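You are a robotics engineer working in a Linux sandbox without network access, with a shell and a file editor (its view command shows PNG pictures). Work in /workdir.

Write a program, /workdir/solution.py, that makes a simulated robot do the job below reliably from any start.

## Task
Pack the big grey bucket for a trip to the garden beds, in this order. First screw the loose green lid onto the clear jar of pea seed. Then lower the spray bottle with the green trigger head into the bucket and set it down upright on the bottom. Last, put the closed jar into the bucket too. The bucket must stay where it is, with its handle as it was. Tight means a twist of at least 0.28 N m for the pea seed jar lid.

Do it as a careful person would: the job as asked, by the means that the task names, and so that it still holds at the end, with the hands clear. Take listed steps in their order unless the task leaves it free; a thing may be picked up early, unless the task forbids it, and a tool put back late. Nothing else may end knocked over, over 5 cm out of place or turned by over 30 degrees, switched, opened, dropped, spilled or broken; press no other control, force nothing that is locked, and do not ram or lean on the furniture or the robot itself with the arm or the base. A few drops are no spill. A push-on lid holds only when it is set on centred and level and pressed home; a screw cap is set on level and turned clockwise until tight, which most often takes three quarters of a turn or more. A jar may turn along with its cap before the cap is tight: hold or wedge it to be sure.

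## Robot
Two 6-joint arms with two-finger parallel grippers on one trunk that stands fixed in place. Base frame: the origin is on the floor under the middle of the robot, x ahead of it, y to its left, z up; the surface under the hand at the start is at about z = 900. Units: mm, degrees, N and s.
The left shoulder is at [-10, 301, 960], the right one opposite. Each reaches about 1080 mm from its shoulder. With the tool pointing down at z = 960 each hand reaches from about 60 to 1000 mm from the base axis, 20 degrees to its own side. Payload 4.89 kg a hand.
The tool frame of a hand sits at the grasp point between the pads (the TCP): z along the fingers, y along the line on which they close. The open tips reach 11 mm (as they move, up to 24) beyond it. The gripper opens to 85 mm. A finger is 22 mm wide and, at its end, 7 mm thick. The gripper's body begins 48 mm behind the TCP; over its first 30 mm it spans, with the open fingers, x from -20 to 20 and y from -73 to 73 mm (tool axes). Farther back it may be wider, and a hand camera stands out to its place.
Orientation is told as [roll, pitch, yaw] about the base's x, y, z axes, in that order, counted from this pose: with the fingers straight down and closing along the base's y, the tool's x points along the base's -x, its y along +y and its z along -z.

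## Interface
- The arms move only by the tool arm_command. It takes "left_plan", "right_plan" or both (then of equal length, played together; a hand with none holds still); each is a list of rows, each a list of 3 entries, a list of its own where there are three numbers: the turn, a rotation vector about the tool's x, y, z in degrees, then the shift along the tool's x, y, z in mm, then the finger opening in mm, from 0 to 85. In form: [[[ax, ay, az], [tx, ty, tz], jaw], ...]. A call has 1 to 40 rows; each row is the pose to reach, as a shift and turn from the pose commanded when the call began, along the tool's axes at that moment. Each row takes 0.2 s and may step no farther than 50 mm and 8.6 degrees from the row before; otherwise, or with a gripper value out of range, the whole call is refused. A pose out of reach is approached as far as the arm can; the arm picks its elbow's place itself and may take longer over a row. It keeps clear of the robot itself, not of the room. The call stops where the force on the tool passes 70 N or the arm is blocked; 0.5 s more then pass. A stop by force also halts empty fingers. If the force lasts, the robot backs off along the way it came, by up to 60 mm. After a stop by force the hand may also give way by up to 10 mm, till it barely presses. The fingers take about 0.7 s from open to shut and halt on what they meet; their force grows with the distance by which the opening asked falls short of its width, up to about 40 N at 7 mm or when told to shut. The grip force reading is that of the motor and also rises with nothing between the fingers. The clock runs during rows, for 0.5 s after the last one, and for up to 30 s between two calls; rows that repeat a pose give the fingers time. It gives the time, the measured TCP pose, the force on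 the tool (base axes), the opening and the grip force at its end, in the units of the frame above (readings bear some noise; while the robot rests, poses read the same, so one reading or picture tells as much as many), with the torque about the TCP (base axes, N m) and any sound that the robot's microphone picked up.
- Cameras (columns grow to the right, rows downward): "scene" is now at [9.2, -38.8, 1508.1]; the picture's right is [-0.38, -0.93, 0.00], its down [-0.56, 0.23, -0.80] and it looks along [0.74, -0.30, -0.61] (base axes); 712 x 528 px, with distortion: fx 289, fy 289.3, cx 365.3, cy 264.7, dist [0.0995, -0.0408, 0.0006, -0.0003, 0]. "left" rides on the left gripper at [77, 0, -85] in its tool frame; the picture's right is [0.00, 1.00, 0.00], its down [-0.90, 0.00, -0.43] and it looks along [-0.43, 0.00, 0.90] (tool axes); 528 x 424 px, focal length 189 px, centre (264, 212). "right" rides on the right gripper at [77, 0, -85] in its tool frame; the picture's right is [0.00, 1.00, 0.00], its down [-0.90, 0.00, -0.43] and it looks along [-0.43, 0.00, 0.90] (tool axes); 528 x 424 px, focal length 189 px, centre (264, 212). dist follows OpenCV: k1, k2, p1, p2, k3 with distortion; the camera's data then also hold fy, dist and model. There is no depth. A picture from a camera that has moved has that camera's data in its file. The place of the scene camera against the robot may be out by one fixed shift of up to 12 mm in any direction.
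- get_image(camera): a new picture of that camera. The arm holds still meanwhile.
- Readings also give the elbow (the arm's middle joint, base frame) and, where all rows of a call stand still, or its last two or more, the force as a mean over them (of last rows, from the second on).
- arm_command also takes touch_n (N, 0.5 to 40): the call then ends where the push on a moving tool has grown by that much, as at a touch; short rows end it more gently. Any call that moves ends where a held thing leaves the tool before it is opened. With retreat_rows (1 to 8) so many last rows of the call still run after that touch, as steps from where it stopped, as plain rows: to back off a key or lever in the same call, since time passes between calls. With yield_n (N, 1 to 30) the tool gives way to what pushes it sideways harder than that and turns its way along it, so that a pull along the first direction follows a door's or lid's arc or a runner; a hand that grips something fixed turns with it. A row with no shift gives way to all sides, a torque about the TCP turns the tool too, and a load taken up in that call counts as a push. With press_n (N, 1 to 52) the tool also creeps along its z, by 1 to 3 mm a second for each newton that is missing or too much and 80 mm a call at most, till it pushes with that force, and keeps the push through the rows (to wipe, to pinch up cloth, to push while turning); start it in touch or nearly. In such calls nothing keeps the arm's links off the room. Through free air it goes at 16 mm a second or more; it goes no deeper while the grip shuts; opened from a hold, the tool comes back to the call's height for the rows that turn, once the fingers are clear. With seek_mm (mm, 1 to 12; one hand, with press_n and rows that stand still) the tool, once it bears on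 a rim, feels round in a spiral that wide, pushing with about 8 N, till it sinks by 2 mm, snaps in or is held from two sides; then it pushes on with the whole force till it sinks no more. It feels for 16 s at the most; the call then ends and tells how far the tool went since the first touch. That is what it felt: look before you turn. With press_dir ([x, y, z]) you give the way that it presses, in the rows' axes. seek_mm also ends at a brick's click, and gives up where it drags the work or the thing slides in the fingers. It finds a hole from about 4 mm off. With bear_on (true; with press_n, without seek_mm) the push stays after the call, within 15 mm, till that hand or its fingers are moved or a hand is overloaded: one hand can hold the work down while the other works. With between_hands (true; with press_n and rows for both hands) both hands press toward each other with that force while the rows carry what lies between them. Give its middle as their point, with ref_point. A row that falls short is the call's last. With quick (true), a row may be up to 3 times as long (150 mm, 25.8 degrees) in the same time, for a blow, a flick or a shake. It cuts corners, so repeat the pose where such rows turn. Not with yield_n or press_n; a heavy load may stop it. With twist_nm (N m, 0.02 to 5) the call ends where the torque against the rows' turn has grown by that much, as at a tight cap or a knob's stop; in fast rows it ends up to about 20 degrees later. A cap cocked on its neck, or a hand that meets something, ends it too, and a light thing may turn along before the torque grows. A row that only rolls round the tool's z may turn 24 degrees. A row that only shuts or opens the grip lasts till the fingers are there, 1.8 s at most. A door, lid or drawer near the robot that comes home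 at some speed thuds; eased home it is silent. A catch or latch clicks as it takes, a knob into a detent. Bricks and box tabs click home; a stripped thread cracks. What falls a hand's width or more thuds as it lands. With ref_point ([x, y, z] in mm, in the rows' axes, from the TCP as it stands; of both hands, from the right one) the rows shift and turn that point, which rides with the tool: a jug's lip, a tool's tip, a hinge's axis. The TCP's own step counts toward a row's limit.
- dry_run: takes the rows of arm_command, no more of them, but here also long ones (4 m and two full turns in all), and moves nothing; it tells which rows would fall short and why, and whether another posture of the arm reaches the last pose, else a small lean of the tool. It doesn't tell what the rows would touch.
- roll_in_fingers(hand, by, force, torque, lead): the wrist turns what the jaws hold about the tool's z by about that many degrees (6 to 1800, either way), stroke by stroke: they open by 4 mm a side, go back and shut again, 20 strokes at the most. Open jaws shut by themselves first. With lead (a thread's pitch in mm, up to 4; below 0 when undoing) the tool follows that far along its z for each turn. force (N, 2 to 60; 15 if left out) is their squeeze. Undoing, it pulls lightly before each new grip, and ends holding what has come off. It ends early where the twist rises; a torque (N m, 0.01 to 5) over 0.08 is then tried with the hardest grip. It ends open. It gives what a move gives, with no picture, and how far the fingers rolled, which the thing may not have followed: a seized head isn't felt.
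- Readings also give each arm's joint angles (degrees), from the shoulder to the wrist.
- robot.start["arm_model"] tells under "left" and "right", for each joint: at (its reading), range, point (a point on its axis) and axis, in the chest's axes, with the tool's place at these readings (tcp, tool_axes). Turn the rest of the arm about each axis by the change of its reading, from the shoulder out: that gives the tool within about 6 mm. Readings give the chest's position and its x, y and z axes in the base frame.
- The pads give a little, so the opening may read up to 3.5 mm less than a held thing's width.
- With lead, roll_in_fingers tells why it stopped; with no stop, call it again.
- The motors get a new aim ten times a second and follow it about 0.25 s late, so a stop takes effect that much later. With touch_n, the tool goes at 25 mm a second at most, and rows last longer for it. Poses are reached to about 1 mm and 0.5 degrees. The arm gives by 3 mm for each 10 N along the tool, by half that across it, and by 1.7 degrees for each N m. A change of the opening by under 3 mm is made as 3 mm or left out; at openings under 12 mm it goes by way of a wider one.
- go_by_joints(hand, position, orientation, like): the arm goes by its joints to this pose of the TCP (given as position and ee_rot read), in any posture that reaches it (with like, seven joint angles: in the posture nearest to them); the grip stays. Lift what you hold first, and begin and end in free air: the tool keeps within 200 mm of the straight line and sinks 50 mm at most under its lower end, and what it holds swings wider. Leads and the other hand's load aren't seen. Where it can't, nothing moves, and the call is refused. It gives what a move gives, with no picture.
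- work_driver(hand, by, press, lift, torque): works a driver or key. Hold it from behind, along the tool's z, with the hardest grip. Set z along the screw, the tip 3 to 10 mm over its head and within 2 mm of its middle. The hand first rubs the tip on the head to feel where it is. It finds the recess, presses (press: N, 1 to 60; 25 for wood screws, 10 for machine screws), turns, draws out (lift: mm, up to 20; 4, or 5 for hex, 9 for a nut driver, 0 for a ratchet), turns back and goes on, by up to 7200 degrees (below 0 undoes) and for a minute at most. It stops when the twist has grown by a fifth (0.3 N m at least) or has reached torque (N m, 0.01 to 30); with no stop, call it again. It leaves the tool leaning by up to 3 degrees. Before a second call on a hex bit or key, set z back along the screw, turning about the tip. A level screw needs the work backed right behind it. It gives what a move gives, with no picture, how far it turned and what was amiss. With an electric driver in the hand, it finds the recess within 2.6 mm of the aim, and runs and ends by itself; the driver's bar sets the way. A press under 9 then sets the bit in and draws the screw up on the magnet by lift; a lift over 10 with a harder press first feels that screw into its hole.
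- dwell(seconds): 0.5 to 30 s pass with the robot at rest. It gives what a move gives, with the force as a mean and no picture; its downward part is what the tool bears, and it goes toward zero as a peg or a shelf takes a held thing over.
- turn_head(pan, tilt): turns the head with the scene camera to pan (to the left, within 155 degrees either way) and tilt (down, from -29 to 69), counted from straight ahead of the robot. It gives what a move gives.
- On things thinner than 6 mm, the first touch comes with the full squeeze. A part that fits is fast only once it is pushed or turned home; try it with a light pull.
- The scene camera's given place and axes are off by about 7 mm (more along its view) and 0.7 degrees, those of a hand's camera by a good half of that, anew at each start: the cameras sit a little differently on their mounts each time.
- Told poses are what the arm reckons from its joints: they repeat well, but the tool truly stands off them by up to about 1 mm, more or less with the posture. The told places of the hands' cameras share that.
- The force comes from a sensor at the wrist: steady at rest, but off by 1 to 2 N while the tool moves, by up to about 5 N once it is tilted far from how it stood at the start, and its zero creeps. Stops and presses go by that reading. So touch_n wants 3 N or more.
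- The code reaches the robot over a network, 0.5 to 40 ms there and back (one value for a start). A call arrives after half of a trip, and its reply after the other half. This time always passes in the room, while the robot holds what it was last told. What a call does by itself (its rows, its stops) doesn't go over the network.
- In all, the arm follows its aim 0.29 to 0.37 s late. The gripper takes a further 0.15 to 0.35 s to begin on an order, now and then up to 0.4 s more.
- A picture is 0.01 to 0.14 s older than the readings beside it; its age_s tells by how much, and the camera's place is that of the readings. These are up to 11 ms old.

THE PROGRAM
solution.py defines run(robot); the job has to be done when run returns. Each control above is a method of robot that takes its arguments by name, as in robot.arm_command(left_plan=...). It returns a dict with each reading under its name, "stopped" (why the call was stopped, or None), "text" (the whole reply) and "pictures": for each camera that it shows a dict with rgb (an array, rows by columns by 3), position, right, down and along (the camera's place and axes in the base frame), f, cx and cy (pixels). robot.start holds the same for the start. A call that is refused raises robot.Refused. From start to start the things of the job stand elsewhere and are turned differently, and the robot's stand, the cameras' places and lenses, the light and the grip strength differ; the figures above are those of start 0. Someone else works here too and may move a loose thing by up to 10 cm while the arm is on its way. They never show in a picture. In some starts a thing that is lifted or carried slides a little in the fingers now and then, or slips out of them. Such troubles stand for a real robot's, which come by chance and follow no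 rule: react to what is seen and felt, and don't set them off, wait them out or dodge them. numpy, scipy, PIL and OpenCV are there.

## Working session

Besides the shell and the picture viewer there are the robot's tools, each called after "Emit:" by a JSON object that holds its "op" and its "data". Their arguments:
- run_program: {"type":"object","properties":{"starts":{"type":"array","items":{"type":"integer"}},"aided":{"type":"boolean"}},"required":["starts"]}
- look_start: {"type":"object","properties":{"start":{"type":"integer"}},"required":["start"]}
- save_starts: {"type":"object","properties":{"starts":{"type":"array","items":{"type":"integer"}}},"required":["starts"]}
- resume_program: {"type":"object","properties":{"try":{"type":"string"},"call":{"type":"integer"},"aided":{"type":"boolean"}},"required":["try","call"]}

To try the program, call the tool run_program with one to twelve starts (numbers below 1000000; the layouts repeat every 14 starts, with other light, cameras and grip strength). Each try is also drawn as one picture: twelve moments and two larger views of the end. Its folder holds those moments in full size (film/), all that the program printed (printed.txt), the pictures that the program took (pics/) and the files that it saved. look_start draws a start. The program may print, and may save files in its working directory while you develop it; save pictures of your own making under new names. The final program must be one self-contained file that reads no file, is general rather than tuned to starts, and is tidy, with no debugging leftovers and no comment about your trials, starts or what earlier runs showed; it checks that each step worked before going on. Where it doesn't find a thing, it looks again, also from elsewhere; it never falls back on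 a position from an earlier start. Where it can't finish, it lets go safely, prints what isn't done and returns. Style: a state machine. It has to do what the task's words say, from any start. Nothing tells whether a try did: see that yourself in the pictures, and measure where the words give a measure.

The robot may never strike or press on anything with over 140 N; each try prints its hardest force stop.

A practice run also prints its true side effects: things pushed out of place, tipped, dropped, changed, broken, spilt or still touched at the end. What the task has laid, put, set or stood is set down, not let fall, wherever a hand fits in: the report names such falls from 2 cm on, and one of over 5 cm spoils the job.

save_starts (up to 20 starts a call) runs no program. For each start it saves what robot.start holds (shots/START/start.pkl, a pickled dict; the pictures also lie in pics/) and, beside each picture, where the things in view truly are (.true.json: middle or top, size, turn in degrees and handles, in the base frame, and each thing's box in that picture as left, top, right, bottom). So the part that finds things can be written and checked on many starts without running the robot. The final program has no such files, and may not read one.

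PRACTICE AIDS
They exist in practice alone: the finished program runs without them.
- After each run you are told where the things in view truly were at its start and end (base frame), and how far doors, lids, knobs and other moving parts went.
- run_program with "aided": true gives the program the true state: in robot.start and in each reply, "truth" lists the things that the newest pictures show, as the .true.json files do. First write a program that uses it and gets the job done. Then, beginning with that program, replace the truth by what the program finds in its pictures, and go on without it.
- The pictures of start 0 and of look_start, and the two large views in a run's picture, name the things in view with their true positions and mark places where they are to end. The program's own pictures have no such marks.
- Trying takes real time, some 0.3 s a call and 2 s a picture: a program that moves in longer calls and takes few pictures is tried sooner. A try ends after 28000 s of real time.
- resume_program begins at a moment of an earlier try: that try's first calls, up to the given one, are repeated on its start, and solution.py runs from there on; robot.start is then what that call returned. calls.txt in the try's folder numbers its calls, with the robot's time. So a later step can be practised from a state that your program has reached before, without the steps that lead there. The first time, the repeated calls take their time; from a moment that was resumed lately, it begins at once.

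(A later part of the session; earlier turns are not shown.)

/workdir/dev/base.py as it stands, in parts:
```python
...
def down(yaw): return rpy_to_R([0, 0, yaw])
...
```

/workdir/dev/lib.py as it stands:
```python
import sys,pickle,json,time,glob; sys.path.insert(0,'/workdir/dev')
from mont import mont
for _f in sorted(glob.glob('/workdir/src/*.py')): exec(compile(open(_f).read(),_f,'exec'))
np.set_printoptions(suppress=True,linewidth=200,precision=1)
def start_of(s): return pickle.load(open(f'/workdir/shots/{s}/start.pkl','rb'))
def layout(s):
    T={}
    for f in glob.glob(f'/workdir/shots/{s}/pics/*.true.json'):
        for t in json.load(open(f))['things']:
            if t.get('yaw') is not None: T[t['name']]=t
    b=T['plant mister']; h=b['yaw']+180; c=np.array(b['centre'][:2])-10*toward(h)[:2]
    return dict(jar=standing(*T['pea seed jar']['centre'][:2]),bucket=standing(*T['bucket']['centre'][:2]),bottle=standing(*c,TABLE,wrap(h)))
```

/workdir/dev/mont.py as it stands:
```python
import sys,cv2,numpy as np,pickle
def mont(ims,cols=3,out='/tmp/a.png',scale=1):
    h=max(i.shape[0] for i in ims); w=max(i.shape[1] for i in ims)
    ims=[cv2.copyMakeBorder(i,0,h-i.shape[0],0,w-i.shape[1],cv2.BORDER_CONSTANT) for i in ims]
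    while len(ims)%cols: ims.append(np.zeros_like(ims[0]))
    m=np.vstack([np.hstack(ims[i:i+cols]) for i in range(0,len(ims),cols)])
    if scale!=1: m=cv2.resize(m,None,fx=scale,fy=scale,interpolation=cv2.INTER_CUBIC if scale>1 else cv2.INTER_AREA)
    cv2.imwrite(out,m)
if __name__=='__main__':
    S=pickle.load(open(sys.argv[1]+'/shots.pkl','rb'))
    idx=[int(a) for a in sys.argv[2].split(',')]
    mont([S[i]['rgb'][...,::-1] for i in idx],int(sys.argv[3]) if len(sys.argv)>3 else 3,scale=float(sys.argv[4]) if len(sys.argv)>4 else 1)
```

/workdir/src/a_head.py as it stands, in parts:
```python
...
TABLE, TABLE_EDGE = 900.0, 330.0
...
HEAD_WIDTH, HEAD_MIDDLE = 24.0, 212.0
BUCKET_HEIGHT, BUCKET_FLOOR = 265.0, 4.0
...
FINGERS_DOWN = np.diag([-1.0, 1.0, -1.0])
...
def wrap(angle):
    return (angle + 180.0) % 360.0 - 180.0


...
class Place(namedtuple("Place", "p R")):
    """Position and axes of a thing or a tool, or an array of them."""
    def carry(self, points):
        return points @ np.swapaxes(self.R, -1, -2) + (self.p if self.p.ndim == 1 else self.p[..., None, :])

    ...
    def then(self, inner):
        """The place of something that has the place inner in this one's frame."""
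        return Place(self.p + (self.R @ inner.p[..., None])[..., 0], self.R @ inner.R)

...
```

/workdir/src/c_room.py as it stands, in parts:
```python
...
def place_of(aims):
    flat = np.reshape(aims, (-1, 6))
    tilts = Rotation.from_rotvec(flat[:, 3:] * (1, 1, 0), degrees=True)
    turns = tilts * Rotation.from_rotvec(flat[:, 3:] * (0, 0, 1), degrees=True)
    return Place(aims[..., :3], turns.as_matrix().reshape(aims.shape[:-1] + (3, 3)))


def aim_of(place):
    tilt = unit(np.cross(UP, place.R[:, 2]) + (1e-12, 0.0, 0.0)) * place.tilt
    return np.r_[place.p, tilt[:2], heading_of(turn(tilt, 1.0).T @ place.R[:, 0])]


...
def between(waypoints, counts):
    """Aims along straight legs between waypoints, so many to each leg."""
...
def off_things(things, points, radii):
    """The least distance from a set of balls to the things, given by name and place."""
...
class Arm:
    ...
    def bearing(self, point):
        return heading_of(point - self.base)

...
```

```bash
cd /workdir && cat > src/d_plan.py <<'E'


# ---------------------------------------------------------------------------------------------
# Planning. A grip is the place of the tool in the frame of what it holds.
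# ---------------------------------------------------------------------------------------------
Load = namedtuple("Load", "name grip")
NO_LOAD = Load(None, Place(np.zeros(3), FINGERS_DOWN))
Plan = namedtuple("Plan", "room path load")


def grip_at(height, heading=0.0, lean=0.0):
    """The grip on a thing's axis with the fingers leaning along its x."""
    return place_of(aim((0.0, 0.0, height), heading, lean, 0.0)).then(NO_LOAD.grip)


def room_along(arm, aims, load, things, opening, flipped=False):
    """The room that arm and load have at each aim of one or more paths."""
    others = {name: place for name, place in things.items() if name != load.name}
    place = place_of(aims)
    room = arm.room(place.then(load.grip), others, opening, flipped)
    if load.name:
        spheres = BODIES[load.name].balls
        room = np.minimum(room, off_things(others, place.carry(spheres[:, :3]), spheres[:, 3]))
    return room


def roomiest(judge, bounds):
    """The numbers within bounds for which judge, given many sets at once, finds the most room."""
    def cramp(numbers):
        room, cost = judge(numbers)
        least = room.min(-1)
        return cost - least + 3.0 * np.log(np.exp((least[:, None] - room) / 3.0).sum(-1))

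    found = differential_evolution(cramp, bounds, maxiter=45, popsize=10, tol=0.0, seed=0, polish=False,
                                   recombination=0.9, vectorized=True, updating="deferred")
    return found.x[:, None]


LOWERING_BOUNDS = [(30, 58), (-270, 270), (-270, 270), (-80, 80), (-80, 80), (0.5, 4), (0, 35), (0.5, 3)]


def lowering(arm, bucket, numbers):
    """Paths from above the rim to the bucket's floor. The load may enter tilted, to spare reach."""
    radius, direction, heading, entry_x, entry_y, slide_rate, tilt, tilt_rate = numbers[:, :, None]
    high = np.linspace(1.0, 0.0, 13)
    spot_x, spot_y = radius * np.cos(np.radians(direction)), radius * np.sin(np.radians(direction))
    foot = np.stack(np.broadcast_arrays(spot_x + (entry_x - spot_x) * high ** slide_rate,
                                        spot_y + (entry_y - spot_y) * high ** slide_rate,
                                        BUCKET_FLOOR + high * (BUCKET_HEIGHT + 22.0 + 0.6 * tilt)), -1)
    return aim(bucket.p + foot, heading, tilt * high ** tilt_rate, arm.bearing(bucket.p))


def judge_lowering(arm, load, things, numbers, lead_in=None):
    """The room along each lowering, and what else speaks against it."""
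    path = lowering(arm, things["bucket"], numbers)
    if lead_in is not None:
        path = np.concatenate([lead_in(path[:, 0]), path], 1)
    room = room_along(arm, path, load, things, RELEASE_OPENING[load.name])
    radius, direction, heading, tilt = numbers[[0, 1, 2, 6]]
    if load.name == "jar":
        return room, 0.03 * tilt
    left_for_jar = np.interp(np.abs(wrap(heading - direction)), [0, 60, 120, 180], [10, 16, 11, 1]) + (radius - 48) / 2
    return np.c_[room, left_for_jar], 0.2 * tilt


def plan_lowering(arm, load, things, headings=(-270, 270)):
    """The best way into the bucket for a load that is gripped in a given way."""
    bounds = LOWERING_BOUNDS[:2] + [headings] + LOWERING_BOUNDS[3:]
    numbers = roomiest(lambda tried: judge_lowering(arm, load, things, tried), bounds)
    return Plan(judge_lowering(arm, load, things, numbers)[0].min(), lowering(arm, things["bucket"], numbers)[0], load)


def plan_bottle(arm, things):
    """The best grip on the bottle's head: one that can be taken, carried over the rim and set down."""
    bottle = aim_of(things["bottle"])
    plans = []
    for side in (0.0, 180.0):
        lean_sign = 1.0 if side == 0.0 else -1.0
        ahead = wrap(arm.bearing(things["bucket"].p) + side - bottle[5]) + bottle[5]
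        for camera in (0.0, 180.0):
            def judge(numbers):
                load = Load("bottle", grip_at(HEAD_MIDDLE, camera, lean_sign * numbers[-1][:, None]))
                return judge_lowering(arm, load, things, numbers[:-1], lead_in)

            def lead_in(entries):
                turned = np.c_[np.tile(bottle[:5], (len(entries), 1)), entries[:, 5]]
                turned[:, :3] = 0.25 * arm.base + 0.75 * turned[:, :3]
                turned[:, 2] = TABLE + 100.0
                return between(np.stack(np.broadcast_arrays(bottle, bottle + (0, 0, 50, 0, 0, 0), turned), 1), (1, 3))

            bounds = LOWERING_BOUNDS[:2] + [(ahead - 75, ahead + 75)] + LOWERING_BOUNDS[3:] + [(15, 55)]
            numbers = roomiest(judge, bounds)
            room, cost = judge(numbers)
            load = Load("bottle", grip_at(HEAD_MIDDLE, camera, lean_sign * numbers[-1, 0]))
            plans.append((Plan(room.min() - cost[0], lowering(arm, things["bucket"], numbers[:-1])[0], load), side, camera, numbers[:, 0], room.min()))
    return plans
E
sed -i 's/^LINK_RADIUS, TRUNK_RADIUS.*/&\nRELEASE_OPENING = {"lid": 72.0, "jar": 68.0, "bottle": 42.0}/' src/a_head.py
cat > /tmp/t.py <<'E'
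exec(open('/workdir/dev/lib.py').read())
st=start_of(0); A={h:Arm(st,h) for h in ('left','right')}
for s in range(int(sys.argv[1]),14,2):
    T=layout(s); t=time.time()
    P=plan_bottle(A['right'],T); t1=time.time()-t
    print(s,'bottle',T['bottle'].p[:2],round(T['bottle'].heading),'bucket',T['bucket'].p[:2],'t',round(t1,1))
    for p in P: print('    ',p[1:3],round(p[0].room,1),round(p[4],1),p[3])
    p=max(P,key=lambda p:p[0].room)[0]
    T['bottle']=place_of(p.path[-1])
    for h in A:
        q=plan_lowering(A[h],Load('jar',grip_at(104.)),T); print('     jar',h,round(q.room,1),q.path[0]-np.r_[T['bucket'].p,0,0,0],q.path[-1]-np.r_[T['bucket'].p,0,0,0])
E
(OMP_NUM_THREADS=1 python3 /tmp/t.py 0 > /tmp/o0 2>&1 & OMP_NUM_THREADS=1 python3 /tmp/t.py 1 > /tmp/o1 2>&1; wait); cat /tmp/o0 /tmp/o1
```

```text
0 bottle [ 845.2 -476.9] 136 bucket [ 801. -117.] t 3.2
     (0.0, 0.0) -87.2 -87.2 [ 38.4 111.6  10.8 -71.6 -69.8   1.4   0.    1.2  15. ]
     (0.0, 180.0) -87.2 -87.1 [  46.1 -259.1   33.2  -71.   -69.2    2.4    0.     2.6   15. ]
     (180.0, 0.0) 11.9 14.1 [ 44.3  88.9 149.9 -59.4 -44.6   0.9  10.7   1.6  16.4]
     (180.0, 180.0) 10.4 10.9 [ 47.8 -42.8 197.5 -71.9 -28.    1.1   2.5   1.6  21.9]
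     jar left -0.7 [ -65.3   36.3  304.9  -13.6  -18.7 -175.5] [ -57.2   -6.     4.    -0.    -0.  -175.5]
     jar right 10.7 [-29.5 -64.4 297.8   4.3 -10.4 203.4] [-33.  -35.7   4.    0.   -0.  203.4]
2 bottle [ 615.3 -263.2] -80 bucket [ 850. -191.] t 2.9
     (0.0, 0.0) 13.7 13.8 [ 46.6 -18.   27.  -74.  -16.8   1.1   0.8   1.7  28.5]
     (0.0, 180.0) 14.3 14.3 [ 44.7 -76.7 -16.8 -57.8  11.6   0.6   0.1   2.8  38.5]
     (180.0, 0.0) 12.1 13.7 [  43.4 -216.  -155.8  -74.   -35.2    3.9    8.2    0.9   16.3]
     (180.0, 180.0) 10.2 11.2 [  47.8  -38.5 -154.8  -75.1   -9.2    1.     5.2    2.9   21.4]
     jar left -126.4 [-78.7  79.1 301.  -10.2 -13.1 207.8] [-45.5  36.    4.   -0.   -0.  207.8]
     jar right 15.9 [ -46.    44.8  302.5    5.4  -18.5 -205.8] [ -34.4   31.3    4.     0.    -0.  -205.8]
4 bottle [ 762.8 -577.6] 106 bucket [ 779. -114.] t 3.1
     (0.0, 0.0) 14.3 14.5 [ 45.1  70.5  11.2 -69.8 -38.    1.4   0.8   2.3  21.7]
     (0.0, 180.0) 14.1 14.1 [ 44.2  89.9  29.8 -62.3 -28.8   0.8   0.1   0.6  24.3]
     (180.0, 0.0) 12.4 14.4 [ 44.9  79.9 139.6 -62.  -44.2   1.    9.9   1.9  16.5]
     (180.0, 180.0) 11.3 11.7 [ 48.6 -59.  185.4 -71.9 -20.5   1.1   1.6   0.6  21.4]
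     jar left 11.1 [  -4.7  -52.3  311.   -19.8  -26.7 -167.4] [ -47.3  -15.8    4.    -0.    -0.  -167.4]
     jar right 15.5 [-54.7 -41.4 294.9   2.6  -6.  204.5] [-29.1 -32.    4.    0.   -0.  204.5]
6 bottle [ 508.4 -270.3] -130 bucket [763.  18.] t 3.2
     (0.0, 0.0) 13.4 13.5 [ 45.9 -17.9  27.5 -74.3 -50.1   2.4   0.4   0.7  27.7]
     (0.0, 180.0) 13.8 13.8 [ 44.2 -70.5 -13.3 -67.6 -13.1   0.9   0.3   1.3  41.4]
     (180.0, 0.0) 11.9 14.1 [  44.2 -201.5 -141.6  -32.6  -58.6    1.    10.7    1.8   16.7]
     (180.0, 180.0) 10.0 11.1 [  47.6   91.3 -152.3  -63.8  -46.2    1.1    5.3    2.7   21.4]
     jar left 13.9 [ -41.6   49.1  297.5   -5.4   -9.4 -210.6] [ -18.9   36.3    4.    -0.    -0.  -210.6]
     jar right 15.6 [-47.2  45.1 304.6  12.  -19.2 159. ] [-35.7  28.9   4.    0.   -0.  159. ]
8 bottle [ 652.3 -410.4] 48 bucket [841. -50.] t 3.3
     (0.0, 0.0) 13.1 13.9 [ 47.  -20.7  23.9 -65.2 -36.6   1.3   4.    2.2  29.1]
     (0.0, 180.0) 14.4 14.5 [ 45.  -12.5  48.1 -68.7 -21.    0.8   0.5   0.8  38.2]
     (180.0, 0.0) 10.3 13.6 [ 43.2 210.9 150.8 -67.5 -37.8   3.9  16.3   1.2  16.5]
     (180.0, 180.0) 9.9 11.2 [ 48.5  81.4 201.5 -68.7 -52.3   1.3   6.7   1.8  23.4]
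     jar left 10.1 [ 27.9  70.5 310.1 -16.4 -27.3 109.8] [-35.5  29.    4.   -0.   -0.  109.8]
     jar right 15.6 [-52.4 -19.9 304.    9.3 -19.6 217.9] [-43.3 -16.    4.    0.   -0.  217.9]
10 bottle [ 505.7 -349.6] 34 bucket [739.  56.] t 3.3
     (0.0, 0.0) 13.9 14.0 [ 47.   -4.5  40.4 -74.9 -34.5   1.6   0.5   0.8  28.6]
     (0.0, 180.0) 14.3 14.3 [ 44.6 105.   45.  -12.2 -57.9   0.6   0.    2.1  37.6]
     (180.0, 0.0) 12.4 14.4 [  44.8  -71.9 -131.7  -63.7  -23.     0.8   10.     2.4   17. ]
     (180.0, 180.0) -222.9 -220.9 [ 57.8 -86.3 -70.   30.7 -37.6   2.5   9.9   0.5  55. ]
     jar left 15.8 [-14.1 -64.5 300.7  -7.6 -14.2 233.9] [-15.9 -43.8   4.   -0.   -0.  233.9]
     jar right 15.5 [ -5.6 -56.3 301.5  10.1 -14.4 234.2] [-15.1 -44.1   4.    0.   -0.  234.2]
12 bottle [ 631.  -497.2] 179 bucket [808. -42.] t 3.3
     (0.0, 0.0) -224.6 -222.7 [ 56.6 -87.2 101.8  -4.7 -79.7   1.1   9.5   0.5  55. ]
     (0.0, 180.0) 14.3 14.3 [ 44.6  99.4  39.3 -16.6 -47.8   0.8   0.    1.8  38.6]
     (180.0, 0.0) 11.8 14.2 [  44.4 -208.   212.3  -43.9  -48.7    0.9   11.7    1.5   16.4]
     (180.0, 180.0) 10.1 11.3 [ 48.  -44.1 200.3 -76.  -29.1   1.1   6.1   2.5  21. ]
     jar left 10.7 [ -60.9  -59.4  305.8  -13.   -21.  -146.1] [ -36.6  -36.2    4.    -0.    -0.  -146.1]
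     jar right 15.8 [-24.1 -57.7 302.3   8.5 -16.9 230.1] [-17.  -42.2   4.    0.   -0.  230.1]
1 bottle [ 569.2 -319.3] -103 bucket [834.  75.] t 3.2
     (0.0, 0.0) 11.8 11.8 [ 47.1  51.6  29.1 -57.  -70.    2.    0.1   2.8  42.6]
     (0.0, 180.0) 12.0 13.1 [ 44.4 -67.6 -18.3 -78.5 -40.4   3.    5.5   1.1  49. ]
     (180.0, 0.0) 11.1 11.2 [  49.   105.  -133.6  -67.3  -34.9    0.8    0.8    2.4   43.4]
     (180.0, 180.0) 7.9 8.2 [  50.6    8.4 -136.3  -78.   -43.6    1.9    1.2    1.4   40.6]
     jar left 15.1 [-49.1  39.7 300.7  -6.6 -14.7 153.4] [-26.9  33.5   4.   -0.   -0.  153.4]
     jar right 4.1 [ -7.8  42.9 311.8  18.7 -29.2 183.3] [-57.7  -3.2   4.    0.   -0.  183.3]
3 bottle [ 685.4 -328.7] 104 bucket [768. -79.] t 3.3
     (0.0, 0.0) 14.1 14.2 [ 45.2  74.7  19.  -69.4 -38.    1.2   0.4   1.6  23.1]
     (0.0, 180.0) 14.3 14.3 [ 44.7  -7.1  53.  -46.2  -8.9   0.6   0.    0.9  34.2]
     (180.0, 0.0) 12.3 13.8 [  43.6 -140.5  159.5  -66.   -41.5    4.     7.6    1.6   16.7]
     (180.0, 180.0) 11.1 12.3 [ 47.9 -44.3 211.8 -72.2 -19.6   0.9   6.    1.2  15. ]
     jar left 14.7 [ -9.8  78.8 306.  -14.4 -20.4 221.7] [-43.3 -20.3   4.   -0.   -0.  221.7]
     jar right 15.9 [-53.6 -27.7 296.2   3.8  -7.9 223.4] [-41.3 -20.7   4.    0.   -0.  223.4]
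5 bottle [ 513.4 -347.3] 69 bucket [774.   2.] t 3.1
     (0.0, 0.0) 13.6 13.8 [ 46.5  -2.9  43.3 -79.5 -32.4   1.4   1.3   0.9  27.6]
     (0.0, 180.0) 14.4 14.4 [ 44.8 104.5  44.4 -36.7 -41.7   0.8   0.    1.8  37.3]
     (180.0, 0.0) 11.6 14.6 [  45.4 -268.1  150.7  -38.5  -49.7    0.7   14.8    1.    17. ]
     (180.0, 180.0) 10.2 11.0 [ 48.4 -33.3 205.8 -74.1 -28.7   1.2   4.    1.2  23.7]
     jar left 15.8 [  -7.6  -62.8  309.5  -15.6  -26.6 -126. ] [ -15.5  -43.6    4.    -0.    -0.  -126. ]
     jar right 15.9 [ -24.1  -59.9  299.6    7.3  -12.4 -126.6] [ -15.2  -43.4    4.     0.    -0.  -126.6]
7 bottle [ 746.2 -466.9] 157 bucket [782. -72.] t 3.3
     (0.0, 0.0) 4.9 5.8 [ 43.1  91.3  21.4 -78.1 -68.7   2.8   4.2   0.5  15.3]
     (0.0, 180.0) 13.3 14.3 [ 44.6 -26.7  33.4 -72.6 -23.5   1.    4.9   0.6  19.3]
     (180.0, 0.0) 9.3 9.7 [  46.5 -105.2  148.2  -77.5  -47.3    3.8    2.     2.1   31.5]
     (180.0, 180.0) 10.8 12.2 [ 48.   89.6 194.8 -63.2 -44.2   0.9   7.    2.3  15.4]
     jar left 14.9 [ -22.6   43.9  307.1  -15.1  -22.1 -157.2] [ -47.3   -5.1    4.    -0.    -0.  -157.2]
     jar right 11.1 [-79.4   2.2 295.6   3.3  -6.9  86.5] [-15.5  46.5   4.    0.   -0.   86.5]
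9 bottle [ 860.7 -525.5] -58 bucket [774. -88.] t 3.3
     (0.0, 0.0) 14.1 14.2 [ 45.3 -25.8  29.5 -74.3 -21.6   1.2   0.6   1.7  23.2]
     (0.0, 180.0) 14.0 14.0 [ 44.5 -90.4 -32.5 -63.1  -6.3   0.9   0.2   2.1  41.7]
     (180.0, 0.0) -105.2 -105.2 [  34.  -250.5 -171.6  -67.4  -52.     2.7    0.     1.8   15. ]
     (180.0, 180.0) -105.2 -105.2 [  36.4   28.8 -183.1  -48.7  -55.8    2.5    0.     2.8   15. ]
     jar left 15.1 [   9.9   74.3  308.6  -17.   -23.9 -158.7] [ -47.4   -4.1    4.    -0.    -0.  -158.7]
     jar right 14.8 [-61.3 -32.5 295.1   2.9  -6.2 208. ] [-46.4  -8.5   4.    0.   -0.  208. ]
11 bottle [ 769.1 -439.8] 79 bucket [679. -87.] t 3.3
     (0.0, 0.0) 14.3 14.3 [ 44.5  90.7  30.6 -15.6 -46.7   0.9   0.    2.5  19.6]
     (0.0, 180.0) 14.2 14.2 [ 44.5 107.7  47.5  -7.5 -48.2   0.6   0.    2.   23.9]
     (180.0, 0.0) 14.1 14.2 [ 44.4  89.6 149.8 -57.2 -72.8   3.    0.2   1.2  16.5]
     (180.0, 180.0) 12.1 12.2 [ 47.8 111.5 216.4 -49.4 -50.    0.8   0.1   1.8  15.1]
     jar left 15.8 [-29.2 -53.7 305.6 -15.5 -18.9 220.5] [-24.5 -39.    4.   -0.   -0.  220.5]
     jar right 15.7 [-30.9 -53.5 291.3   0.2  -0.4 220.5] [-24.3 -39.    4.    0.   -0.  220.5]
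13 bottle [ 597.7 -403.8] 51 bucket [778.  45.] t 3.3
     (0.0, 0.0) 13.2 13.7 [ 46.6  -7.9  35.7 -74.8 -33.    1.3   2.4   2.7  29.2]
     (0.0, 180.0) 14.4 14.4 [ 44.8  -9.5  50.6 -58.3 -12.    0.7   0.    1.5  39.2]
     (180.0, 0.0) 10.2 13.6 [  43.3 -147.8  151.8  -42.1  -61.3    3.4   17.1    1.2   16.5]
     (180.0, 180.0) 9.5 11.0 [ 47.5  91.  208.6 -67.6 -46.3   1.3   7.2   1.4  21.6]
     jar left 15.9 [ -53.4  -18.6  300.    -7.   -13.3 -140. ] [ -42.1  -17.3    4.    -0.    -0.  -140. ]
     jar right 15.2 [ -57.1  -26.1  301.6    9.6  -14.8 -140.4] [ -43.3  -17.4    4.     0.    -0.  -140.4]
```

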